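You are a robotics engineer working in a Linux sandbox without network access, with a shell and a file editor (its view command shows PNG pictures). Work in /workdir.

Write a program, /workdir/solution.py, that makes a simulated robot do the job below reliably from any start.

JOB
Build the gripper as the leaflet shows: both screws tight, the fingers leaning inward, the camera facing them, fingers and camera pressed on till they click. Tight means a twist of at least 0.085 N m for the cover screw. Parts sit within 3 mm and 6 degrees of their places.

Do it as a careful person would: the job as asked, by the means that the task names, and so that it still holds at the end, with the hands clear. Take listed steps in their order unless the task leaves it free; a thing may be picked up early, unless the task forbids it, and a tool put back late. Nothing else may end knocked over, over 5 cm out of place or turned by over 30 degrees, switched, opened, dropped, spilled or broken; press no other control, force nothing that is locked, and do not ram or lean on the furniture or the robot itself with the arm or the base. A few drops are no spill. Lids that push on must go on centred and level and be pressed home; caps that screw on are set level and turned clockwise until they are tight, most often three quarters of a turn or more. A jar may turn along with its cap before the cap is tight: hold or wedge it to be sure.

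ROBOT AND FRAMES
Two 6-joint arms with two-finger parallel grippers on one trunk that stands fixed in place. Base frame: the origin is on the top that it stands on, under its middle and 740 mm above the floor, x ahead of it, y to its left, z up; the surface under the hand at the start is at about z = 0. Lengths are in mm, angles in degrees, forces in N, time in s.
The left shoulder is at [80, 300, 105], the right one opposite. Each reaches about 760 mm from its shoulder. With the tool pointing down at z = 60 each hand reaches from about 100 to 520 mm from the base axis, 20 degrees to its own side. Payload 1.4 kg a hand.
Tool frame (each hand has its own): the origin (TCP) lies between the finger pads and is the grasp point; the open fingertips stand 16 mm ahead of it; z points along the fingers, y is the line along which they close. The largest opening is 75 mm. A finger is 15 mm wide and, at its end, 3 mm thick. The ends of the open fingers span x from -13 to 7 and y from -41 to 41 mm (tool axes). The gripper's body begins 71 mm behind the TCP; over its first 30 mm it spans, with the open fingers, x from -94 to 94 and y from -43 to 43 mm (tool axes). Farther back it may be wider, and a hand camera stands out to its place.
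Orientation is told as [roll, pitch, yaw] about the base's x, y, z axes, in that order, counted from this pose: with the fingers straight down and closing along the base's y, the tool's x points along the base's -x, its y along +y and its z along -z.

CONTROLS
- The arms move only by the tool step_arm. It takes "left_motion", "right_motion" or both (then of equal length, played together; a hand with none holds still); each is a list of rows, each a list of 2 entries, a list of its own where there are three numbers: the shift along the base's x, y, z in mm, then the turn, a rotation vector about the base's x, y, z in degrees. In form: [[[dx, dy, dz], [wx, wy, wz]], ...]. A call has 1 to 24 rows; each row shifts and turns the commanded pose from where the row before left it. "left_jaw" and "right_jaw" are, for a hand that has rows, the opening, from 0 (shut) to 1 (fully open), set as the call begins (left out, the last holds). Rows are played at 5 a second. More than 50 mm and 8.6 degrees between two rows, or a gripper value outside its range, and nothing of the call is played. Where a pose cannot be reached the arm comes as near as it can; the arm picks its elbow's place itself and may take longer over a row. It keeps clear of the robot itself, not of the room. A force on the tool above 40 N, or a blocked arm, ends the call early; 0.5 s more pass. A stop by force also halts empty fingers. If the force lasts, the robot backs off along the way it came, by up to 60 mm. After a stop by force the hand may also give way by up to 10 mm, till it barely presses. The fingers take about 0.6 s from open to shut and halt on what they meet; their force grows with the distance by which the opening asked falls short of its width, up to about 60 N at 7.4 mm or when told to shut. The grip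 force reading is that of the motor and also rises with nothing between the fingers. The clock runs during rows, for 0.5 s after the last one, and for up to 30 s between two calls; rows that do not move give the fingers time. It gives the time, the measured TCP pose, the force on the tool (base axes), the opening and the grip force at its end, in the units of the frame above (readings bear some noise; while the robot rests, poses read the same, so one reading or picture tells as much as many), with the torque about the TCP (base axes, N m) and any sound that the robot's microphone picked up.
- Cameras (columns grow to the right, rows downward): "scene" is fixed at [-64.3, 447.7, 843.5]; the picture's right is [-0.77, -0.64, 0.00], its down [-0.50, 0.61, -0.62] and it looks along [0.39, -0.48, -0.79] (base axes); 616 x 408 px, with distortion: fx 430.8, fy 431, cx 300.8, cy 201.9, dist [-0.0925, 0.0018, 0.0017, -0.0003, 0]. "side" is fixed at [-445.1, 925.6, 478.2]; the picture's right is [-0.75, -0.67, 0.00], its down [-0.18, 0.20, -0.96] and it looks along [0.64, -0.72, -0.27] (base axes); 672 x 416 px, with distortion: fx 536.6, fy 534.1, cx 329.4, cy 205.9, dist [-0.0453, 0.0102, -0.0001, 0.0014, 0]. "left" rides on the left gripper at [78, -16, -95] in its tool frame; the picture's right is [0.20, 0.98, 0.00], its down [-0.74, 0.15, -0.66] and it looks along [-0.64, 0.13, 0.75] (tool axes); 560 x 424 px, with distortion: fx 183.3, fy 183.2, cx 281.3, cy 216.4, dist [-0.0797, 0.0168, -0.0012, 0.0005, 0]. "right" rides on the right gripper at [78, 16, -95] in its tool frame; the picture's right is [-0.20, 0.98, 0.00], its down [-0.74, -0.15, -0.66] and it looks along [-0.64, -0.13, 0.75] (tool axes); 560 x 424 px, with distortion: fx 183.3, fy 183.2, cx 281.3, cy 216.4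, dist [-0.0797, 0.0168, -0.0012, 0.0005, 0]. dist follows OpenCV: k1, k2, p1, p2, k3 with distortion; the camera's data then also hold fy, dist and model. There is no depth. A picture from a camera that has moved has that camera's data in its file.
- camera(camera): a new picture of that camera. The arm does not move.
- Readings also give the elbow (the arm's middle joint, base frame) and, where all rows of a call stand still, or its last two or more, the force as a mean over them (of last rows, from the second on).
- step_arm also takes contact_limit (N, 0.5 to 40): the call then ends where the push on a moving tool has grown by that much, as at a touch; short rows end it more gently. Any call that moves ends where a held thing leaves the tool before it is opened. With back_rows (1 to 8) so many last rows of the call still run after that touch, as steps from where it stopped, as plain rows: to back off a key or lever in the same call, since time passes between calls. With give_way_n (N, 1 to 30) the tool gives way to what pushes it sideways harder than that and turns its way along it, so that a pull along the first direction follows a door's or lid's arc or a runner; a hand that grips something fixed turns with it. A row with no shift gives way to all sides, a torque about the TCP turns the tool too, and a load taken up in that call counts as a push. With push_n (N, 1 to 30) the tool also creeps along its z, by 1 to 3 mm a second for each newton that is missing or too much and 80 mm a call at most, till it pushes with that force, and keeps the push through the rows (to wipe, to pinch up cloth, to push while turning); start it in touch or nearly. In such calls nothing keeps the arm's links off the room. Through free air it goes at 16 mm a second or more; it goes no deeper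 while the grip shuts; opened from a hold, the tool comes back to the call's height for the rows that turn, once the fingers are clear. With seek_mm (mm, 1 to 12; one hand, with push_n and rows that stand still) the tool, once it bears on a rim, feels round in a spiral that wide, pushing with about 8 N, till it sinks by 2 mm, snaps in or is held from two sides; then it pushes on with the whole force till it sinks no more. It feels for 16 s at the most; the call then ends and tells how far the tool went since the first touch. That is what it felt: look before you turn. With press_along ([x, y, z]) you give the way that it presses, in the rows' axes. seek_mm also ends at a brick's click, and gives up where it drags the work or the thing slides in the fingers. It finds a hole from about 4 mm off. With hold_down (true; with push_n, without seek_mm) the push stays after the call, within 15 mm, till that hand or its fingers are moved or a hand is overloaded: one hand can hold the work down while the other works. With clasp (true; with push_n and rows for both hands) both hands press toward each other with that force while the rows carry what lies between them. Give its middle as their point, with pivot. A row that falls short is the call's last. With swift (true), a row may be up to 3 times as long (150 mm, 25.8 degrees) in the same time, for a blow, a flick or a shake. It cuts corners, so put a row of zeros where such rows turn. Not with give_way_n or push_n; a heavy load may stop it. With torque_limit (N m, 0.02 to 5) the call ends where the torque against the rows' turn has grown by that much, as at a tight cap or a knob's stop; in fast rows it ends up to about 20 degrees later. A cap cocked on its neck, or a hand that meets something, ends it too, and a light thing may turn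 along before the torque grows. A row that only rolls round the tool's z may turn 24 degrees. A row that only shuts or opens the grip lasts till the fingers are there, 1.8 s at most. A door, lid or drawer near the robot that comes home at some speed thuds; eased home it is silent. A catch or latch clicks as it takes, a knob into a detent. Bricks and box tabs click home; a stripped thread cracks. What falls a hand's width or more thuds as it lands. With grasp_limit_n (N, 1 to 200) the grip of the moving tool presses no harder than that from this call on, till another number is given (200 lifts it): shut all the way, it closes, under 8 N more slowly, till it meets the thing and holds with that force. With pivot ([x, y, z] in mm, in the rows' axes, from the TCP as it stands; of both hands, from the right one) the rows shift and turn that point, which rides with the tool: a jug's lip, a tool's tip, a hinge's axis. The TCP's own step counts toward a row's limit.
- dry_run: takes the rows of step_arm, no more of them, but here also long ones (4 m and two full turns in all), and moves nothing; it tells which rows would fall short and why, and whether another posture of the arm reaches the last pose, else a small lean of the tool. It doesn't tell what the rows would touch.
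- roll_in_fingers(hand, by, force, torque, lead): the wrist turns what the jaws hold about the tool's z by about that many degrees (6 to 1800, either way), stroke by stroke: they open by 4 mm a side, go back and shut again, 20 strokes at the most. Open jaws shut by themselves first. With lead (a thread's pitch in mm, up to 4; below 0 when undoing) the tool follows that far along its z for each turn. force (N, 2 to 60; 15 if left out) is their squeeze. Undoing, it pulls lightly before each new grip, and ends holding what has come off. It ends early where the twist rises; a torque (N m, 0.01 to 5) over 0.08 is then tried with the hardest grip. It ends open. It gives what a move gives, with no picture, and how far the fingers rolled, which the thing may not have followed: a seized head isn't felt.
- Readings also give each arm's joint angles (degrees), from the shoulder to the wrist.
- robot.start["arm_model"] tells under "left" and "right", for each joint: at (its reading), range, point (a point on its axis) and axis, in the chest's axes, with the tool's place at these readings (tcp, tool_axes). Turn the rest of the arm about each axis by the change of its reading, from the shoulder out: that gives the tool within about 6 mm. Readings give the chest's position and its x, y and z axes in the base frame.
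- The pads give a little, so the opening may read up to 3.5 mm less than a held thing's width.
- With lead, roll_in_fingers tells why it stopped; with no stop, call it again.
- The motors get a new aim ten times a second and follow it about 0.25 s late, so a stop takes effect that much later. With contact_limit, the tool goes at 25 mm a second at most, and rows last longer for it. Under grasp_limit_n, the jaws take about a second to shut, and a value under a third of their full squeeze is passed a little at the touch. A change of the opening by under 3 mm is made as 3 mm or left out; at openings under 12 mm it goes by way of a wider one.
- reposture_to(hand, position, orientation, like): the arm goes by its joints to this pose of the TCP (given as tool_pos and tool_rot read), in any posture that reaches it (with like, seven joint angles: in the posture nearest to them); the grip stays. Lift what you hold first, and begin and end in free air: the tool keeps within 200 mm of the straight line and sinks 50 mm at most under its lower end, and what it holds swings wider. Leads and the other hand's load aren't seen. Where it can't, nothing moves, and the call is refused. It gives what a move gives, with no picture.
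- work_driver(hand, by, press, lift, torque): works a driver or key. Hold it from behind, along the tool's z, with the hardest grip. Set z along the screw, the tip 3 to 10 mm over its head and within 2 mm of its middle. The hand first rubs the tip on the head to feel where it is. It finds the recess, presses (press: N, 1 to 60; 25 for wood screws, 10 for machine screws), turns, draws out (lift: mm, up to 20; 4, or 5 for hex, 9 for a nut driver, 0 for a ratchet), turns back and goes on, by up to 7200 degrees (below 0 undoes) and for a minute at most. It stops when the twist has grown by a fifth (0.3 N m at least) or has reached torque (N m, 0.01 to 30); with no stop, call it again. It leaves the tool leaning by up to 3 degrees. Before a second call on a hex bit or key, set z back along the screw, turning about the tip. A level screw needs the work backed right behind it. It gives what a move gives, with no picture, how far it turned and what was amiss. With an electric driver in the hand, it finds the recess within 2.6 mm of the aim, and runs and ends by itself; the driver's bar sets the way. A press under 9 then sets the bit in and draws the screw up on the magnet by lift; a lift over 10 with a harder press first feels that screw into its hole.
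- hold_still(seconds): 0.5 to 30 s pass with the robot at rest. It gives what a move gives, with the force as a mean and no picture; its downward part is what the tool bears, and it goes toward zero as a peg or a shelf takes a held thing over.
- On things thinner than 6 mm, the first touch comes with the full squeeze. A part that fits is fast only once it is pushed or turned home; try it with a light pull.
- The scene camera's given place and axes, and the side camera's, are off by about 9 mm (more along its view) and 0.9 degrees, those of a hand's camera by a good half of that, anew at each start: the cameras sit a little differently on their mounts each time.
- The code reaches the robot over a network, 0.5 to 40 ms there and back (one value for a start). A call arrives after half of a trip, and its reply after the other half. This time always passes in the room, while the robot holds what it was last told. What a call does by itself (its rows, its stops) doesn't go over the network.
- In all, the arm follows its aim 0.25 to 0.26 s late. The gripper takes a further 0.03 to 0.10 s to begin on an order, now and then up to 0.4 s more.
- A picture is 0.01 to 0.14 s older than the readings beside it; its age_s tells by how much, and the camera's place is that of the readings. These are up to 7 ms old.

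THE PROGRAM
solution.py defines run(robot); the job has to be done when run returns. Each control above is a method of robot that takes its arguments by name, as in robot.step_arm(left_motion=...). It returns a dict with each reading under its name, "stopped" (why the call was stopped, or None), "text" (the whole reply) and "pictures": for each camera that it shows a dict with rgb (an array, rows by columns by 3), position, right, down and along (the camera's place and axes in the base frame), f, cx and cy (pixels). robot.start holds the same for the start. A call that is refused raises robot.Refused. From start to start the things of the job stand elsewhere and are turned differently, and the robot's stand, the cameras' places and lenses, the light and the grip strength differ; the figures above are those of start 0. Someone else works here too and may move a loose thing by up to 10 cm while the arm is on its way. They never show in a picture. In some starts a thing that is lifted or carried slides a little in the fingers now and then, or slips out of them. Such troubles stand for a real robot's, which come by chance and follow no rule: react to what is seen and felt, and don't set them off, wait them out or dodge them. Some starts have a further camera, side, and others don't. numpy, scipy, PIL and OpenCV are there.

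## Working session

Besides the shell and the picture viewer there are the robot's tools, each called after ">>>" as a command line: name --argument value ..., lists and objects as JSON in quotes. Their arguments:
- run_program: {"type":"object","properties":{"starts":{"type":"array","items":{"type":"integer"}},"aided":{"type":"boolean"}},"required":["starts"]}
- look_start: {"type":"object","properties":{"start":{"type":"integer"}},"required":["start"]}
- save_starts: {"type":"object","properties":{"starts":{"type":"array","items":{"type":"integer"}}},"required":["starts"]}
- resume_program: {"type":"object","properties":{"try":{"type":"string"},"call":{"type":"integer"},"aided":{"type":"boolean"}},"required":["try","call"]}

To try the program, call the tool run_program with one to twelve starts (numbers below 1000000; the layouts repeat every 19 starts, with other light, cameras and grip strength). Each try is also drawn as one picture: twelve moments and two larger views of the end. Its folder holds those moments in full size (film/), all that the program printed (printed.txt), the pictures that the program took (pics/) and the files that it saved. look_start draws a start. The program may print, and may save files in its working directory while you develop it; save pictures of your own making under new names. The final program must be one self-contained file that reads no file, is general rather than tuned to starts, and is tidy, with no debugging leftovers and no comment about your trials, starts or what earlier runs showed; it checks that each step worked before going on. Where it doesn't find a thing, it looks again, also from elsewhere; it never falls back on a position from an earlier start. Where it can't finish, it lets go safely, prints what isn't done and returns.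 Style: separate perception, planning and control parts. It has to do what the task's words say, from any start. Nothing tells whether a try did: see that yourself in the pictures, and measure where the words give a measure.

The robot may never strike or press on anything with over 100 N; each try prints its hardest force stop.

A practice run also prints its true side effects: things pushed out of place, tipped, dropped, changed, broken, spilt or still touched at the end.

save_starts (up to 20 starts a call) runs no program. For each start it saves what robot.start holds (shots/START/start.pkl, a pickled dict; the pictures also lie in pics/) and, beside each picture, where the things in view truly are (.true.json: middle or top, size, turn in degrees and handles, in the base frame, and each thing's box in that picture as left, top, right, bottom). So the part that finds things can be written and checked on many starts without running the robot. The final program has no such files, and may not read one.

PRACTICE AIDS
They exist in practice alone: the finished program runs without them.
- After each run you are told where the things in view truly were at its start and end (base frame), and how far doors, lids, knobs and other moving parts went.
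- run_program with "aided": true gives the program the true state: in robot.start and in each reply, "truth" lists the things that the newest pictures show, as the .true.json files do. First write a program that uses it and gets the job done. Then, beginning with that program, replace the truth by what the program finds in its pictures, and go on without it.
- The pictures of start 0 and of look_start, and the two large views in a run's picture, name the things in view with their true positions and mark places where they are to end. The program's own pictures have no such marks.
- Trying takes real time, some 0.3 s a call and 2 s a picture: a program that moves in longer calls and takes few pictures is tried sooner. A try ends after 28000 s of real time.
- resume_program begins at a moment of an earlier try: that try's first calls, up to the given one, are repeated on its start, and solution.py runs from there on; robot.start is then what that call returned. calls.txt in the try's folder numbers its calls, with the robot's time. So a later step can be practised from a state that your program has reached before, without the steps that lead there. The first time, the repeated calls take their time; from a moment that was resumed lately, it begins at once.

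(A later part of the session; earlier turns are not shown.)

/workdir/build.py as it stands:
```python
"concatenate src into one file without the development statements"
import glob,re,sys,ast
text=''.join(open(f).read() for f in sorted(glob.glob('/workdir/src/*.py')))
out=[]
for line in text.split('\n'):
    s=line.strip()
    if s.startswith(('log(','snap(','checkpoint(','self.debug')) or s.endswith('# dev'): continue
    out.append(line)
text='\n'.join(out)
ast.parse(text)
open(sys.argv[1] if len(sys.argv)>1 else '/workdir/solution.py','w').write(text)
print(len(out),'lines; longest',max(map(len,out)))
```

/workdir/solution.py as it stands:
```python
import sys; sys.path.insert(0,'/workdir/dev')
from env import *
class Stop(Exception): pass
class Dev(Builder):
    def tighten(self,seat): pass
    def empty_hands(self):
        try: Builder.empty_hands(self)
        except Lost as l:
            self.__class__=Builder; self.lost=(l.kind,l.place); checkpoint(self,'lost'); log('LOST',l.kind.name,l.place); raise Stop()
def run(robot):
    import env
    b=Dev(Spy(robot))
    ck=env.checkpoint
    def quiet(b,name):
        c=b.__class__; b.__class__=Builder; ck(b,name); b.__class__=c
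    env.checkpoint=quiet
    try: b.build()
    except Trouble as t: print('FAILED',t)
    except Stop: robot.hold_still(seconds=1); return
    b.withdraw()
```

View /tmp/a.png

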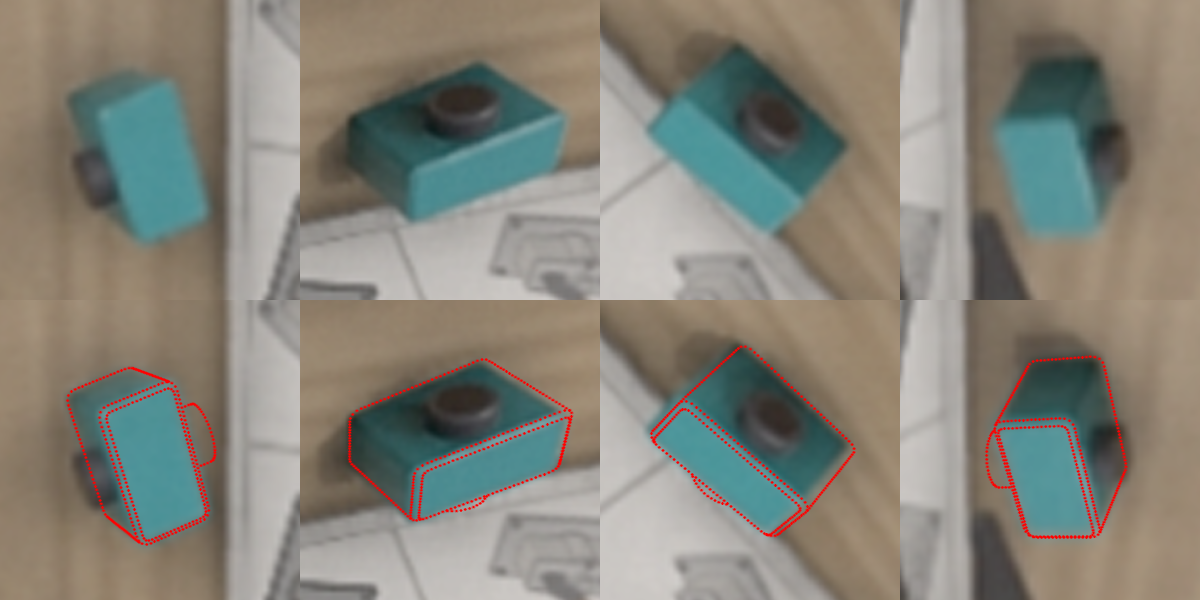

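```bash
cd /workdir; wc -l src/*.py build.py; cat src/a_geometry.py src/b_shape.py src/c_parts.py
```

```text
   104 src/a_geometry.py
   127 src/b_shape.py
   154 src/c_parts.py
   155 src/d_arm.py
   243 src/e_vision.py
   204 src/f_belief.py
   256 src/g_scene.py
    53 src/h_clutter.py
   324 src/i_plan.py
   219 src/j_control.py
   390 src/k_job.py
    12 build.py
  2241 total
"""Builds the gripper of the leaflet with two soft arms and their hand cameras.

Parts of the program: geometry, shapes, perception, planning, control, the job.
Lengths are in mm and angles in degrees unless a name says otherwise.
"""
import copy
import itertools
from dataclasses import dataclass, field
from functools import partial

import cv2
import numpy as np
from scipy import ndimage
from scipy.spatial.transform import Rotation

# ----------------------------------------------------------------------------
# Geometry
# ----------------------------------------------------------------------------

EX, EY, EZ = np.eye(3)
TOOL_DOWN = np.diag([-1.0, 1.0, -1.0])
norm = np.linalg.norm


def rot(vector):
    """Rotation matrix of a rotation vector."""
    return cv2.Rodrigues(np.radians(np.asarray(vector, float)))[0]


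def rotvec(matrix):
    return Rotation.from_matrix(matrix).as_rotvec(degrees=True)


def frame(rotation=None, place=None):
    pose = np.eye(4)
    if rotation is not None:
        pose[:3, :3] = rotation
    if place is not None:
        pose[:3, 3] = place
    return pose


def upright(x, y, z, yaw=0.0):
    return frame(rot([0, 0, yaw]), [x, y, z])


def shift(vector):
    return frame(None, vector)


def inv(pose):
    return frame(pose[:3, :3].T, -pose[:3, :3].T @ pose[:3, 3])


def apply(pose, points):
    return np.asarray(points, float) @ pose[:3, :3].T + pose[:3, 3]


def nudge(step):
    """The small motion given by a shift and a rotation vector."""
    return frame(rot(step[3:]), step[:3])


def as_step(pose):
    return np.r_[pose[:3, 3], rotvec(pose[:3, :3])]


def turned_about(point, vector):
    matrix = rot(vector)
    return frame(matrix, point - matrix @ point)


def skew(v):
    return np.array([[0, -v[2], v[1]], [v[2], 0, -v[0]], [-v[1], v[0], 0]])


def adjoint(pose):
    """Carries a small motion from the axes of pose into those of its parent."""
    matrix = np.zeros((6, 6))
    matrix[:3, :3] = matrix[3:, 3:] = pose[:3, :3]
    matrix[:3, 3:] = np.radians(skew(pose[:3, 3]) @ pose[:3, :3])
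    return matrix


def unit(v):
    v = np.asarray(v, float)
    return v / (norm(v, axis=-1, keepdims=True) + 1e-12)


def orthonormal(matrix):
    u, _, v = np.linalg.svd(matrix)
    return u @ v


def wrap(angle, period=360.0):
    return (angle + period / 2) % period - period / 2


def yaw_of(pose):
    return np.degrees(np.arctan2(pose[1, 0], pose[0, 0]))


def angle_between(a, b):
    return np.degrees(np.arccos(np.clip(unit(a) @ unit(b), -1, 1)))


# ----------------------------------------------------------------------------
# Shapes
# ----------------------------------------------------------------------------

def ring(outline, z):
    outline = np.asarray(outline, float)
    return np.c_[outline, np.full(len(outline), z)]


def oblong(length, width, radius=0.0, at=(0, 0)):
    """Anticlockwise outline of a rectangle with round corners."""
    points = []
    for k, (sx, sy) in enumerate([(1, 1), (-1, 1), (-1, -1), (1, -1)]):
        for a in np.radians(90 * k + (np.linspace(0, 90, 4) if radius else np.zeros(1))):
            points.append([sx * (length / 2 - radius) + radius * np.cos(a),
                           sy * (width / 2 - radius) + radius * np.sin(a)])
    return np.array(points) + at


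def disc(diameter, at=(0, 0), sides=16):
    a = np.arange(sides) * 2 * np.pi / sides
    return diameter / 2 / np.cos(np.pi / sides) ** 0.5 * np.c_[np.cos(a), np.sin(a)] + at


class Shape:
    """A solid made of lofts and holes, kept as signed triangles and as edges."""

    def __init__(self):
        self._triangles, self._edges = [], []

    @classmethod
    def joined(cls, posed):
        """One shape made of several that are only shifted."""
        whole = cls()
        for shape, pose in posed:
            by = pose[:3, 3]
            whole._triangles += [(a + by, b + by, c + by, *rest) for a, b, c, *rest in shape._triangles]
            whole._edges += [(a + by, b + by, *rest) for a, b, *rest in shape._edges]
        return whole

    def prism(self, outline, bottom, top, **options):
        return self.loft([ring(outline, bottom), ring(outline, top)], **options)

    def loft(self, rings, kind="solid", paint=0, soft=(), mute=(), pose=None):
        """Adds a body through the rings, from the lowest up.

        kind is solid, boss (stands on another body), pocket, bore, or cover (only hides).
        The creases of the soft rings are blunt; mute rings give no edges at all.
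        """
        rings = np.array(rings, float)
        up = EZ
        if pose is not None:
            rings, up = apply(pose, rings), pose[:3, 2]
        ahead = np.roll(rings, -1, axis=1)
        sides = unit(np.cross(ahead[1:] - rings[:-1], rings[1:] - ahead[:-1]))
        hollow = kind in ("pocket", "bore")
        if hollow:
            sides = -sides
        under = up if kind in ("boss", "pocket") else -up
        count = rings.shape[1]
        for k, i in itertools.product(range(len(rings) - 1), range(count)):
            self._triangles.append((rings[k, i], ahead[k, i], ahead[k + 1, i], sides[k, i], 1))
            self._triangles.append((rings[k, i], ahead[k + 1, i], rings[k + 1, i], sides[k, i], 1))
        caps = [(rings[-1], up, -1 if hollow else 1)]
        if kind != "boss":
            caps.append((rings[0], under, -1 if kind == "bore" else 1))
        for points, normal, sign in caps:
            for b, c in zip(points[1:-1], points[2:]):
                winding = np.sign(np.cross(b - points[0], c - points[0]) @ up)
                self._triangles.append((points[0], b, c, normal, sign * winding))
        if kind == "cover":
            return self
        faces = [np.tile(under, (count, 1)), *sides, np.tile(up, (count, 1))]
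        for k, i in itertools.product(range(len(rings)), range(count)):
            if k not in mute:
                self._edges.append((rings[k, i], ahead[k, i], faces[k][i], faces[k + 1][i], k in soft, paint))
            if k + 1 < len(rings):
                self._edges.append((rings[k, i], rings[k + 1, i], sides[k, i - 1], sides[k, i], False, paint))
        return self

    def finish(self, spacing=1.5):
        a, b, c, self.normal, self.sign = map(np.array, zip(*self._triangles))
        self.corners = np.stack([a, b, c], 1)
        self.low, self.high = self.corners.min((0, 1)), self.corners.max((0, 1))
        self.middle = (self.low + self.high) / 2
        self.radius = norm(self.high - self.low) / 2
        self.start, self.end, first, second, soft, paint = map(np.array, zip(*self._edges))
        length = norm(self.end - self.start, axis=1)
        counts = np.maximum(1, np.round(length / spacing)).astype(int)
        self.edge = np.repeat(np.arange(len(counts)), counts)
        self.along = np.concatenate([(np.arange(n) + 0.5) / n for n in counts])
        k = self.edge
        self.point = self.start[k] + (self.end - self.start)[k] * self.along[:, None]
        self.tangent = unit(self.end - self.start)[k]
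        self.length = (length / counts)[k]
        self.first, self.second, self.soft, self.paint = first[k], second[k], soft[k], paint[k]
        self.crease = (self.first * self.second).sum(1) < np.cos(np.radians(35))
        return self

    def hides(self, eye, points, spare=0.0):
        """Which of the points lie behind this body as seen from eye, or within spare of being so."""
        rays = points - eye
        distance = norm(rays, axis=1)
        near = norm(np.cross(rays, self.middle - eye), axis=1) < (self.radius + spare) * distance
        hidden = np.zeros(len(points), bool)
        if not near.any():
            return hidden
        corners = self.corners - eye
        height = (corners[:, 0] * self.normal).sum(1)
        front = height < -1e-6
        corners = corners[front]
        walls = np.cross(corners, np.roll(corners, -1, axis=1))
        walls *= np.sign((walls[:, 0] * corners[:, 2]).sum(1))[:, None, None]
        rays = (rays * (1 - 0.4 / distance)[:, None])[near]
        if spare:
            aside = spare * unit(np.cross(rays, [0.3, 0.5, 0.8]))
            above = np.cross(unit(rays), aside)
            rays = np.vstack([rays + aside, rays - aside, rays + above, rays - above])
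        rays = rays.astype(np.float32)
        inside = rays @ (self.normal[front] / height[front, None]).T.astype(np.float32) > 1
        for k in range(3):
            inside &= rays @ walls[:, k].T.astype(np.float32) > 0
        behind = inside.astype(np.float32) @ self.sign[front].astype(np.float32) > 0.5
        hidden[near] = behind.reshape(-1, near.sum()).any(0)
        return hidden


# ----------------------------------------------------------------------------
# The parts, and where the leaflet puts them
# ----------------------------------------------------------------------------

WOOD, DARK, PALE, BLUE, TEAL, GOLD, ORANGE, RED, BLACK = range(9)
TRAY, RIM, LID = 52.05, 62.55, 66.5
FORWARD = frame(rot([90, 0, 0]))


def chamfered(length, width, bottom, top, chamfer, at=(0, 0), radius=0.0):
    outline = oblong(length, width, radius, at)
    return [ring(outline, bottom), ring(outline, top - chamfer),
            ring(oblong(length - 2 * chamfer, width - 2 * chamfer, 0.6 * radius, at), top)]


def eared_outline():
    body, ear = oblong(124, 63, 4), oblong(22, 80, 5.7)
    return np.vstack([body[:4], [[11, 31.5]], ear[:8], [[-11, 31.5]], body[4:12],
                      [[-11, -31.5]], ear[8:], [[11, -31.5]], body[12:]])


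def housing_shape():
    shape = Shape().prism(oblong(159.1, 121.2, at=(0, 9.05)), 0, 8, paint=PALE, mute=(0,))
    for x, y in itertools.product((70, -70), (60.05, -41.95)):
        shape.prism(disc(8.5, (x, y), 12), 8, 12, kind="boss", paint=DARK, soft=(1,))
    shape.prism(eared_outline(), 20.1, RIM, paint=PALE)
    shape.prism(oblong(111, 47.8), TRAY, RIM, kind="pocket", paint=PALE, soft=(0,))
    shape.prism(oblong(40.55, 24.6), 25, TRAY, kind="pocket", paint=PALE, mute=(0,))
    for k in (1, -1):
        shape.prism(disc(6.3, (0, 32 * k), 12), RIM - 10, RIM, kind="pocket", paint=PALE, mute=(0,))
        shape.prism(disc(4.1, (50 * k, 27.5 * k), 8), RIM, RIM + 3.3, kind="boss", paint=PALE, soft=(0, 1))
    shape.prism(oblong(22.15, 18.25, at=(0, 53)), 20.1, TRAY, paint=PALE)
    shape.prism(oblong(14.3, 8.35, at=(0, 53)), 30, TRAY, kind="pocket", paint=PALE, mute=(0,))
    return shape.finish(2.5)


def motor_shape():
    shape = Shape().prism(oblong(40, 24.2, 1.5), 0, 27, paint=DARK)
    shape.prism(disc(14.2), 27, 28.2, kind="boss", paint=PALE, soft=(0,))
    shape.loft(chamfered(6.1, 6.1, 28.2, 38, 1.25), kind="boss", paint=PALE, soft=(1,))
    return shape.finish(1.2)


def pinion_shape():
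    tooth = np.array([[9.55, -1.42], [12, -1.46], [14, -0.55], [14, 0.55], [12, 1.46], [9.55, 1.42]])
    outline = np.vstack([tooth @ rot([0, 0, 30 * k])[:2, :2].T for k in range(12)])
    return Shape().prism(outline, 0, 8.9, paint=GOLD).prism(oblong(6.4, 6.4), 0, 8.9, kind="bore", paint=GOLD).finish(1)


def rack_shape():
    """Its origin lies under the peg."""
    outline = [[-54, -23.5], [8, -23.5], [8, 8.05], [-8, 8.05], [-8, -14.45]]
    for x in -14 - 2 * np.pi * np.arange(7):
        outline += [[x + 2.3, -14.45], [x + 0.67, -10.03], [x - 0.67, -10.03], [max(x - 2.3, -54), -14.45]]
    shape = Shape().prism(outline, 0, 9.9, paint=BLUE)
    return shape.loft(chamfered(10, 12, 9.9, 28, 1.5), kind="boss", paint=BLUE, soft=(1,)).finish(1.2)


def cover_shape():
    shape = Shape().prism(eared_outline(), 0, 3.9, paint=PALE)
    for k in (1, -1):
        for outline in (disc(6.7, (0, 32 * k), 12), disc(4.7, (50 * k, 27.5 * k), 10), oblong(30.9, 13, at=(36 * k, 0))):
            shape.prism(outline, 0, 3.9, kind="bore", paint=PALE)
    knob = [ring(disc(d, sides=24), z) for d, z in ((21.9, 3.9), (21.9, 14.6), (20, 16))]
    return shape.loft(knob, kind="boss", paint=PALE, soft=(0, 1, 2)).finish(2)


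def screw_shape():
    shape = Shape().loft([ring(disc(d), z) for d, z in ((4.8, 0), (5.9, 0.6), (5.9, 12))], paint=BLACK, soft=(0, 1, 2))
    shape.loft([ring(disc(d), z) for d, z in ((9.9, 12), (9.9, 17.5), (9, 18))], paint=BLACK, soft=(1, 2))
    return shape.prism(disc(5.2), 15, 18, kind="pocket", paint=BLACK, mute=(0,), soft=(1,)).finish(0.8)


def finger_shape():
    """Its origin lies under its socket, and it leans toward -x."""
    foot = oblong(20, 22.1)
    shape = Shape().loft([ring(foot, 0), ring(foot, 18.1), ring(oblong(10, 16, at=(-19, 0)), 46.5)], paint=DARK)
    return shape.prism(oblong(6, 10, at=(-19, 0)), 46.5, 60, kind="boss", paint=DARK).finish(1.2)


def tip_shape():
    return Shape().loft(chamfered(14, 18, 0, 23, 2, radius=2), paint=ORANGE, soft=(1, 2)).finish(1)


def post_shape():
    return Shape().loft(chamfered(14, 8, 0, 85, 1.2), paint=PALE, soft=(1,)).finish(1.5)


def camera_shape():
    """Its lens looks along -y."""
    shape = Shape().loft(chamfered(42, 24, 0, 34, 1.5, radius=3), paint=TEAL, soft=(1, 2))
    return shape.prism(disc(17.6, (0, 20.2)), 12, 20, kind="boss", paint=DARK, soft=(1,), pose=FORWARD).finish(1.2)


def holder_shape():
    return Shape().prism(oblong(170, 60), 0, 26, paint=PALE).finish(3)


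def box(length, width, bottom, top, at=(0, 0)):
    return np.array([[at[0] - length / 2, at[1] - width / 2, bottom], [at[0] + length / 2, at[1] + width / 2, top]])


@dataclass(eq=False)
class Kind:
    """A sort of thing. It looks the same when turned by period."""
    name: str
    shape: Shape
    colour: int
    period: float
    boxes: list
    count: int = 1


HOUSING = Kind("housing", housing_shape(), PALE, 360,
               [box(159, 121, 0, 8, (0, 9)), box(22, 18, 20, TRAY, (0, 53)), box(124, 63, 8, TRAY)]
               + [box(124, 7.6, TRAY, RIM, (0, 27.7 * k)) for k in (1, -1)]
               + [box(6.5, 63, TRAY, RIM, (58.75 * k, 0)) for k in (1, -1)]
               + [box(22, 9, 20, RIM, (0, 35.5 * k)) for k in (1, -1)]
               + [box(4, 4, RIM, RIM + 3.3, (50 * k, 27.5 * k)) for k in (1, -1)]
               + [box(8.5, 8.5, 8, 12, at) for at in itertools.product((70, -70), (60, -42))])
HOLDER = Kind("tool holder", holder_shape(), PALE, 180, [box(170, 60, 0, 26)])
MOTOR = Kind("motor", motor_shape(), DARK, 180, [box(40, 24, 0, 27), box(6, 6, 27, 38)])
PINION = Kind("pinion", pinion_shape(), GOLD, 90, [box(28, 14, 0, 9), box(14, 28, 0, 9), box(23, 23, 0, 9)])
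RACK = Kind("toothed slide", rack_shape(), BLUE, 360,
            [box(62, 13.5, 0, 10, (-23, -16.75)), box(16, 31.5, 0, 10, (0, -7.75)), box(10, 12, 10, 28)], 2)
COVER = Kind("cover", cover_shape(), PALE, 180, [box(124, 63, 0, 4), box(22, 80, 0, 4), box(20, 20, 4, 16)])
SCREW = Kind("screw", screw_shape(), BLACK, 0, [box(5, 5, 0, 12), box(9, 9, 12, 18)], 2)
FINGER = Kind("finger", finger_shape(), DARK, 360,
              [box(20, 22, 0, 20), box(23, 21.5, 20, 29, (-4, 0)), box(20, 20, 29, 38, (-10.5, 0)),
               box(17, 18, 38, 46.5, (-16, 0)), box(6, 10, 46.5, 60, (-19, 0))], 2)
TIP = Kind("fingertip", tip_shape(), ORANGE, 180, [box(14, 18, 0, 23)], 2)
POST = Kind("camera post", post_shape(), PALE, 180, [box(14, 8, 0, 85)])
CAMERA = Kind("camera", camera_shape(), TEAL, 360, [box(42, 24, 0, 34), box(17, 8, 11.5, 29, (0, -16))])


KEY = Kind("key", Shape().prism(oblong(16, 56), 92, 106, paint=RED).finish(2), RED, 180, [box(20, 60, 88, 108), box(8, 8, 22, 88)])


JAW_PROFILE = np.array([[15.5, -4.3, 0, 2.75], [0.5, -17.9, 0, 5.3], [-11.3, -28.9, 0.8, 7.5],
                        [-31.5, -47.5, 2.1, 15.8], [-50.5, -67.6, 3.5, 24], [-64, -94, 3.5, 25], [-74, -94, 3.5, 25]])
JAW_FRONT = 6.6


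def jaw_shape(side):
    """The robot's own finger on that side of the tool, the jaws being shut."""
    rings = [ring((np.array([[JAW_FRONT, inner], [JAW_FRONT, outer], [rear, outer], [rear, inner]]) * [1, side])[::side], z)
             for z, rear, inner, outer in JAW_PROFILE[::-1]]
    return Shape().loft(rings[2:], paint=DARK, mute=(0, 1, 2, 3)).loft(rings[:3], kind="cover").finish(1.5)


JAWS = {side: jaw_shape(side) for side in (1, -1)}
PALM = Shape().prism(oblong(102, 90, at=(-44, 0)), -100, -56).prism(disc(64, (-44, 0), 8), -200, -100).finish(50)
```

```bash
cd /workdir; cat src/d_arm.py src/e_vision.py
```

```text
# ----------------------------------------------------------------------------
# Planning: the arms, what they may touch, and their paths
# ----------------------------------------------------------------------------

JOINTS = [0, 1, 3, 4, 5, 6]


def tool_axes(yaw, pitch=0.0, roll=0.0):
    """The tool's axes when it heads along yaw, its fingers swung forward by pitch."""
    return rot([0, 0, yaw]) @ rot([0, -pitch, 0]) @ rot([roll, 0, 0]) @ TOOL_DOWN


class Chain:
    """Forward and inverse kinematics of one arm, for many postures at once."""

    def __init__(self, model, chest):
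        self.at = np.array(model["at"])[JOINTS]
        self.low, self.high = np.array(model["range"])[JOINTS].T
        self.low[2] = max(self.low[2], 20.0)
        self.point = apply(chest, np.array(model["point"])[JOINTS])
        self.axis = unit(np.array(model["axis"])[JOINTS]) @ chest[:3, :3].T
        self.tool = chest @ frame(orthonormal(np.array(model["tool_axes"]).T), model["tcp"])
        self.cross = np.array([skew(a) for a in self.axis])
        self.foot = self.point[0] * [1, 1, 0]

    def corrected(self, footing, error):
        """The same arm on another footing, its joints being off their readings by error."""
        twin = copy.copy(self)
        twin.at, twin.tool = self.at - error, footing @ self.tool
        twin.point, twin.axis = apply(footing, self.point), self.axis @ footing[:3, :3].T
        twin.cross = np.array([skew(a) for a in twin.axis])
        return twin

    def links(self, q):
        """Tool poses, and the points and axes of the joints."""
        turn = np.radians(np.atleast_2d(q) - self.at)[..., None, None]
        moves = np.zeros(turn.shape[:2] + (4, 4))
        moves[..., :3, :3] = np.eye(3) + np.sin(turn) * self.cross + (1 - np.cos(turn)) * (self.cross @ self.cross)
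        moves[..., :3, 3] = self.point - (moves[..., :3, :3] @ self.point[..., None])[..., 0]
        moves[..., 3, 3] = 1
        for k in range(1, 6):
            moves[:, k] = moves[:, k - 1] @ moves[:, k]
        points = (moves[..., :3, :3] @ self.point[..., None])[..., 0] + moves[..., :3, 3]
        return moves[:, 5] @ self.tool, points, (moves[..., :3, :3] @ self.axis[..., None])[..., 0]

    def pose(self, q):
        return self.links(q)[0][0]

    def rates(self, q, point):
        """For each joint, the shift of a point on the tool and the tool's turn, per degree."""
        _, (points,), (axes,) = self.links(q)
        return np.c_[np.radians(np.cross(axes, point - points)), axes]

    def guess(self, poses):
        reach = poses[:, :3, 3] - 130 * poses[:, :3, 2] - 44 * poses[:, :3, 0] - self.foot
        bearing = np.degrees(np.arctan2(reach[:, 1], reach[:, 0]))
        heading = np.degrees(np.arctan2(-poses[:, 0, 1], poses[:, 1, 1]))
        q = np.tile([0.0, 15, 90, 55, 90, 0], (len(poses), 1))
        q[:, 0] = bearing * self.axis[0, 2]
        q[:, 5] = wrap(heading - bearing) * self.axis[5, 2]
        return q

    def solve(self, poses, start=None):
        """Joint angles for the poses, and by how many degrees they keep off their limits."""
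        poses = np.asarray(poses).reshape(-1, 4, 4)
        q = self.guess(poses) if start is None else np.array(np.broadcast_to(start, (len(poses), 6)))
        todo = np.arange(len(poses))
        for _ in range(25):
            tool, points, axes = self.links(q[todo])
            turn = np.cross(tool[:, :3, :3], poses[todo, :3, :3], axis=1).sum(2) / 2
            error = np.c_[poses[todo, :3, 3] - tool[:, :3, 3], 200 * turn]
            far = np.abs(error).max(1) > 0.01
            todo = todo[far]
            if not len(todo):
                break
            rows = np.concatenate([np.cross(axes, tool[:, None, :3, 3] - points), 200 * axes], 2)[far]
            step = np.linalg.solve(rows @ rows.transpose(0, 2, 1) + 20 * np.eye(6), rows @ error[far, :, None])
            step = np.degrees(step[..., 0])
            q[todo] += step * np.minimum(1, 25 / np.abs(step).max(1, keepdims=True))
            q[todo] = np.clip(q[todo], self.low - 8, self.high + 8)
        room = np.minimum(q - self.low, self.high - q).min(1)
        room[todo] = -99
        return q, room


def line_of_balls(a, b, radius, gap):
    count = int(norm(np.subtract(b, a)) / gap) + 2
    return np.c_[np.linspace(a, b, count), np.full(count, radius)]


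def jaw_balls():
    """Balls that fill the finger on the tool's +y side when the jaws are shut."""
    balls = []
    for z in (14, 11, 7, 2, -4, -12, -21, -32, -44, -58):
        rear, inner, outer = (np.interp(-z, -JAW_PROFILE[:, 0], column) for column in JAW_PROFILE.T[1:])
        r, y = (outer - inner) / 2, (outer + inner) / 2
        balls.append(line_of_balls([JAW_FRONT - 0.85 * r, y, z], [rear + r, y, z], r, max(4.5, 1.7 * r)))
    return np.vstack(balls + [[[-86, 13, -66, 13], [-3, 13, -64, 12]]])


JAW_BALLS = jaw_balls()


def hand_balls(opening, lens):
    """Balls that fill the hand; those far from the fingertips are grown by a margin."""
    jaw = JAW_BALLS + [0, opening / 2, 0, 0]
    lens = lens + [8, 0, -9]
    balls = np.vstack([line_of_balls([x, -36, -85], [x, 36, -85], 17, 30) for x in (-12, -45, -78)]
                      + [line_of_balls([-44, 0, -115], [-44, 0, -175], 31, 35), [[-78, 0, -115, 24], [*lens, 20]],
                         line_of_balls(lens, [-15, 0, -122], 8, 16), jaw, jaw * [1, -1, 1, 1]])
    balls[:, 3] += 0.05 * np.maximum(norm(balls[:, [0, 2]] - [0, 15], axis=1) - 12, 0)
    return balls


def part_balls(kind, pose):
    """Balls that fill a held part."""
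    balls = []
    for low, high in kind.boxes:
        counts = np.ceil((high - low) / np.clip((high - low).min(), 8, 14)).astype(int)
        cell = (high - low) / counts
        centres = low + cell * (np.array(list(np.ndindex(*counts))) + 0.5)
        balls.append(np.c_[apply(pose, centres), np.full(len(centres), 0.42 * norm(cell))])
    return np.vstack(balls)


def carried(poses, balls):
    """The balls as each of the poses places them."""
    centres = balls[:, :3] @ poses[:, :3, :3].transpose(0, 2, 1) + poses[:, None, :3, 3]
    return np.concatenate([centres, np.broadcast_to(balls[:, 3:], centres.shape[:2] + (1,))], 2)


class Boxes:
    """Obstacles as boxes, each given by a pose and two opposite corners."""

    def __init__(self, boxes):
        self.into = np.array([inv(pose @ shift(np.add(low, high) / 2)) for pose, low, high in boxes], np.float32)
        self.half = np.array([np.subtract(high, low) / 2 for _, low, high in boxes], np.float32)

    def gap(self, balls):
        """Distance of each ball from the nearest box."""
        centres = balls[..., :3].reshape(-1, 3).astype(np.float32)
        local = (centres @ self.into[:, :3, :3].reshape(-1, 3).T).reshape(len(centres), -1, 3) + self.into[:, :3, 3]
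        beyond = np.abs(local) - self.half
        outside = np.maximum(beyond, 0)
        distance = np.sqrt(np.einsum("nbk,nbk->nb", outside, outside)) + np.minimum(beyond.max(2), 0)
        return distance.min(1).reshape(balls.shape[:-1]) - balls[..., 3]


def gap_to_segment(balls, a, b):
    """Distance of balls (postures by balls) from one segment for each posture."""
    span, offset = (b - a)[:, None], balls[..., :3] - a[:, None]
    t = np.clip((offset * span).sum(2) / (span * span).sum(2), 0, 1)
    return norm(offset - t[..., None] * span, axis=2) - balls[..., 3]


# ----------------------------------------------------------------------------
# Perception: pictures, and shapes laid over them
# ----------------------------------------------------------------------------

def ramp(value, zero, one):
    return np.clip((value - zero) / (one - zero), 0, 1)


def sample(image, pixels):
    flat = pixels.reshape(-1, 2).astype(np.float32)
    rows = np.pad(flat, ((0, -len(flat) % 1000 or 1000), (0, 0))).reshape(-1, 1000, 2)
    values = cv2.remap(image, rows, None, cv2.INTER_LINEAR, borderMode=cv2.BORDER_REPLICATE)
    return values.reshape((-1,) + image.shape[2:])[:len(flat)].reshape(pixels.shape[:-1] + image.shape[2:])


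class Picture:
    """One picture of a hand camera, with the postures and openings that go with it."""

    def __init__(self, data, hand, postures, openings):
        self.hand, self.postures, self.openings = hand, postures, openings
        self.rgb = data["rgb"].astype(np.float32)
        self.size = np.array(self.rgb.shape[1::-1])
        self.focal, self.centre = np.array([data["f"], data["fy"]]), np.array([data["cx"], data["cy"]])
        self.distortion = data["dist"]
        self.eye = None
        self.view = None
        self._maps = {}

    def project(self, points):
        depth = np.maximum(points[..., 2], 1e-3)
        x, y = np.clip(points[..., 0] / depth, -3, 3), np.clip(points[..., 1] / depth, -3, 3)
        k1, k2, p1, p2, k3 = self.distortion
        r2 = x * x + y * y
        gain = 1 + r2 * (k1 + r2 * (k2 + r2 * k3))
        return self.centre + self.focal * np.stack([x * gain + 2 * p1 * x * y + p2 * (r2 + 2 * x * x),
                                                    y * gain + 2 * p2 * x * y + p1 * (r2 + 2 * y * y)], -1)

    def shows(self, points, border=4):
        pixels = self.project(points)
        return (points[..., 2] > 15) & ((pixels > border) & (pixels < self.size - 1 - border)).all(-1)

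    def colour(self, colour):
        """How much each pixel looks like that colour; the hand's own body tells what grey is."""
        if colour not in self._maps:
            smooth = cv2.GaussianBlur(self.rgb, (0, 0), 0.7)
            logs = np.log(smooth + 10)
            height, width = logs.shape[:2]
            body = slice(int(0.91 * height), height - 3), slice(int(0.42 * width), int(0.58 * width))
            red, blue = (c - np.median(c[body]) for c in (logs[..., 0] - logs[..., 1], logs[..., 2] - logs[..., 1]))
            warmth, tint = 1.96 * red - 3.11 * blue, np.abs(0.85 * red + 0.53 * blue)
            wood = ramp(warmth, 0.45, 0.7) * ramp(warmth, 1.9, 1.6) * ramp(tint, 0.1, 0.06)
            level = smooth[..., 1] / np.median(smooth[..., 1][wood > 0.5] if wood.max() > 0.5 else 140)
            wood *= ramp(level, 0.25, 0.35)
            grey = (1 - wood) * ramp(warmth, 1.2, 0.9) * ramp(warmth, -1.0, -0.6) * ramp(tint, 0.22, 0.14)
            maps = {WOOD: wood, DARK: grey * ramp(level, 0.95, 0.7), PALE: grey * ramp(level, 0.35, 0.55),
                    BLUE: ramp(blue, 0.15, 0.3) * ramp(red, -0.05, -0.15),
                    TEAL: ramp(red, -0.15, -0.35) * ramp(blue + 0.2 * red, 0.15, 0.05),
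                    GOLD: ramp(blue, -0.36, -0.5) * ramp(red + 0.3 * blue, 0.25, 0.15),
                    ORANGE: ramp(red, 0.3, 0.45) * ramp(blue, -0.2, -0.32) * ramp(red + 0.3 * blue, 0.15, 0.25),
                    RED: ramp(red, 0.3, 0.5) * ramp(blue, -0.32, -0.2)}
            plain = ramp(np.hypot(red, blue), 0.4, 0.3)
            maps[BLACK] = plain * ramp(level + 0.25 * wood, 0.75, 0.5)
            maps[DARK] = np.maximum(maps[DARK], plain * ramp(level, 0.4, 0.3))
            self._maps.update({name: value.astype(np.float32) for name, value in maps.items()})
        return self._maps[colour]

    def slopes(self):
        """The squared colour gradients xx, xy and yy."""
        if "slopes" not in self._maps:
            smooth = cv2.GaussianBlur(self.rgb, (0, 0), 0.9)
            gx, gy = cv2.Sobel(smooth, -1, 1, 0) / 8, cv2.Sobel(smooth, -1, 0, 1) / 8
            self._maps["slopes"] = np.dstack([(gx * gx).sum(2), (gx * gy).sum(2), (gy * gy).sum(2)])
        return self._maps["slopes"]

    def own_hand(self):
        """The jaws and the palm, each with its pose as this camera sees it."""
        half = self.openings[self.hand] / 2
        return [(jaw, self.eye @ shift([0, side * half, 0])) for side, jaw in JAWS.items()] + [(PALM, self.eye)]

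    def clear(self):
        """Where the hand does not stand in the way."""
        if "clear" not in self._maps:
            covered = np.zeros(self.rgb.shape[:2], np.uint8)
            steps = np.linspace(0, 1, 6)[:, None, None, None]
            for shape, pose in self.own_hand():
                corners = apply(pose, shape.corners)
                rims = corners + steps * (np.roll(corners, -1, axis=1) - corners)
                for rim in self.project(rims).transpose(1, 2, 0, 3).reshape(len(corners), -1, 2):
                    cv2.fillPoly(covered, [np.clip(rim, -4000, 4000).astype(np.int32)], 1)
            self._maps["clear"] = 1 - cv2.dilate(covered, np.ones((7, 7))).astype(np.float32)
        return self._maps["clear"]


class Outline:
    """The edges of a shape that a picture should show, the shape being posed in the camera's axes."""

    def __init__(self, picture, shape, pose, others=(), most=None):
        self.picture, self.shape = picture, shape
        eye = inv(pose)[:3, 3]
        toward = eye - shape.point
        first, second = (toward * shape.first).sum(1) > 0, (toward * shape.second).sum(1) > 0
        k = np.flatnonzero((first != second) | (first & shape.crease))
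        stride = 1 if most is None else len(k) // most + 1
        k = k[::stride]
        k = k[picture.shows(apply(pose, shape.point[k]))]
        k = k[~shape.hides(eye, shape.point[k])]
        self.possible = max(len(k), 1)
        for other, its_pose in others:
            k = k[~other.hides(inv(its_pose)[:3, 3], apply(inv(its_pose) @ pose, shape.point[k]), spare=1.2)]
        self.index, self.rim = k, (first != second)[k]
        self.point, self.paint = shape.point[k], shape.paint[k]
        self.outward = (shape.first + shape.second)[k]
        self.share = stride * shape.length[k] * np.where(shape.soft[k] & ~self.rim, 0.15, 1)
        self.place(pose)

    def place(self, pose):
        self.pose = pose
        self.pixel = self.picture.project(apply(pose, self.point))
        along = self.flow(self.shape.tangent[self.index])
        self.normal = unit(along[:, ::-1] * [-1, 1])
        self.normal *= np.where((self.flow(self.outward) * self.normal).sum(1) < 0, -1, 1)[:, None]
        self.weight = norm(along, axis=1) * self.share

    def flow(self, motion):
        """Pixels moved for a motion of the points, given in the shape's axes."""
        return (self.picture.project(apply(self.pose, self.point + 0.05 * motion)) - self.pixel) / 0.05

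    def gradient(self):
        """How a small motion of the shape moves each edge across itself."""
        by_shift = np.stack([(self.flow(axis) * self.normal).sum(1) for axis in np.eye(3)], 1)
        return np.c_[by_shift, np.radians(np.cross(self.point, by_shift))]

    def bias(self):
        """The covariance of what blur and shading may feign: a small shape's distance and tilt above all."""
        middle = np.average(self.point, 0, self.weight)
        extent = np.average(((self.pixel - np.average(self.pixel, 0, self.weight)) ** 2).sum(1), 0, self.weight) + 10
        ray = middle - inv(self.pose)[:3, 3]
        along = np.outer(ray, ray)
        bias = np.zeros((6, 6))
        bias[:3, :3] = along * (20 / extent) ** 2 + np.eye(3) * (ray @ ray) * (0.15 / self.picture.focal[0]) ** 2
        bias[3:, 3:] = (np.eye(3) - along / (ray @ ray)) * (500 / extent) ** 2 + np.eye(3) * 50 / extent
        return adjoint(shift(middle)) @ bias @ adjoint(shift(middle)).T

    def edge_score(self, moved=0.0):
        xx, xy, yy = np.moveaxis(sample(self.picture.slopes(), self.pixel + moved), -1, 0)
        nx, ny = self.normal.T
        across = np.maximum(xx * nx * nx + 2 * xy * nx * ny + yy * ny * ny, 0)
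        across, lengthwise = np.sqrt(across), np.sqrt(np.maximum(xx + yy - across, 0))
        return ((across - lengthwise) / (across + lengthwise + 8)) @ self.weight / (self.weight.sum() + 5)

    def colour_score(self, moved=0.0, gap=1.5, contrast=1.0):
        """The mean of the right colour just inside the rim, less that just outside."""
        total = 0.0
        for paint in np.unique(self.paint[self.rim]):
            k = self.rim & (self.paint == paint)
            pixels, colour = (self.pixel + moved)[..., k, :], self.picture.colour(paint)
            inside, outside = (sample(colour, pixels + side * gap * self.normal[k]) for side in (-1, 1))
            total = total + (inside - contrast * outside) @ self.weight[k]
        return total / (self.weight[self.rim].sum() + 5)

    def find_edges(self, reach):
        """Distance in pixels to the likeliest edge near each point, and its sharpness."""
        steps = np.arange(-reach - 1, reach + 1.01, 0.5)
        line = self.pixel[:, None] + steps[:, None] * self.normal[:, None]
        beside = 0.7 * (self.normal[:, ::-1] * [1, -1])[:, None]
        profile = sum(cv2.remap(self.picture.rgb, (line + k * beside).astype(np.float32), None, cv2.INTER_CUBIC,
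                                borderMode=cv2.BORDER_REPLICATE) for k in (-1, 0, 1)) / 3
        slope = norm(profile[:, 2:] - profile[:, :-2], axis=2) / np.sqrt(3)
        before, middle, after = slope[:, :-2], slope[:, 1:-1], slope[:, 2:]
        steps = steps[2:-2]
        merit = ((middle >= before) & (middle > after)) * np.sqrt(middle) * np.exp(-(steps / reach) ** 2)
        best = np.arange(len(merit)), merit.argmax(1)
        a, b, c = before[best], middle[best], after[best]
        offset = steps[best[1]] + 0.25 * (a - c) / np.minimum(a - 2 * b + c, -1e-6)
        return np.clip(offset, -reach, reach), (merit[best] > 0) * b * b / (b * b + 36)


@dataclass
class Fit:
    """A shape fitted to a picture: its pose, what the edges tell about it, and how well they agree."""
    pose: np.ndarray
    information: np.ndarray
    pull: np.ndarray
    agreement: float
    score: float
    length: float
    bare: float


EDGE_WEIGHT = 3.0


def best_shift(outline, reach):
    """The pose, moved across the view by up to reach pixels, that suits the picture best."""
    pose = outline.pose
    centre = apply(pose, outline.point).mean(0)
    first = unit(np.cross(EY, centre))
    ways = np.array([first, np.cross(unit(centre), first)]) @ pose[:3, :3]
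    flows = np.array([outline.flow(way) for way in ways])
    scale = norm(flows, axis=2).mean(1)
    steps = np.linspace(-reach, reach, 2 * int(min(reach, 14)) + 1)
    grid = np.stack(np.meshgrid(steps, steps), -1).reshape(-1, 2)
    moved = np.tensordot(grid / scale, flows, 1)
    score = outline.edge_score(moved) + 0.5 * outline.colour_score(moved) - 0.04 * (grid ** 2).sum(1) / reach ** 2
    return pose @ shift(grid[score.argmax()] / scale @ ways)


def fit_shape(picture, shape, expected, doubt, others=(), start=None):
    """Lays a shape on the edges of a picture; doubt is the covariance of its expected pose."""
    pose = expected if start is None else start
    outline = Outline(picture, shape, pose, others, most=250)
    if outline.weight.sum() < 15:
        return None
    slope = outline.gradient()
    reach = 3 * np.sqrt(np.percentile(((slope @ doubt) * slope).sum(1), 75))
    if reach > 2:
        pose = best_shift(outline, min(reach, 28))
    stiffness = np.linalg.inv(doubt + 1e-6 * np.eye(6))
    reaches = [5, 4, 3] * int(reach > 6) + [3, 2.5] * int(reach > 2) + [2, 2, 1.5, 1.5]
    for turn, reach in enumerate(reaches):
        if turn % 3 == 0:
            outline = Outline(picture, shape, pose, others)
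            if outline.weight.sum() < 15:
                return None
        outline.place(pose)
        offset, sharpness = outline.find_edges(reach)
        slope, step, away = outline.gradient(), np.zeros(6), as_step(inv(expected) @ pose)
        for _ in range(4):
            miss = offset - slope @ step
            weight = EDGE_WEIGHT * outline.weight * sharpness / (1 + (miss / (0.3 * reach)) ** 2) ** 2
            information = (slope * weight[:, None]).T @ slope
            step = np.linalg.solve(information + stiffness, slope.T @ (weight * offset) - stiffness @ away)
        pose = pose @ nudge(step)
    miss = offset - slope @ step
    outline.place(pose)
    length = outline.weight.sum()
    agreement = (outline.weight * ramp(sharpness, 0.05, 0.3) * ramp(np.abs(miss), 0.8, 0.4)).sum() / length
    score = outline.edge_score() + 0.5 * outline.colour_score()
    trust = np.linalg.inv(np.eye(6) * (1 + weight.sum() / 600) + information @ outline.bias())
    return Fit(pose, trust @ information, trust @ slope.T @ (weight * miss), agreement, score, length,
               len(outline.index) / outline.possible)
```

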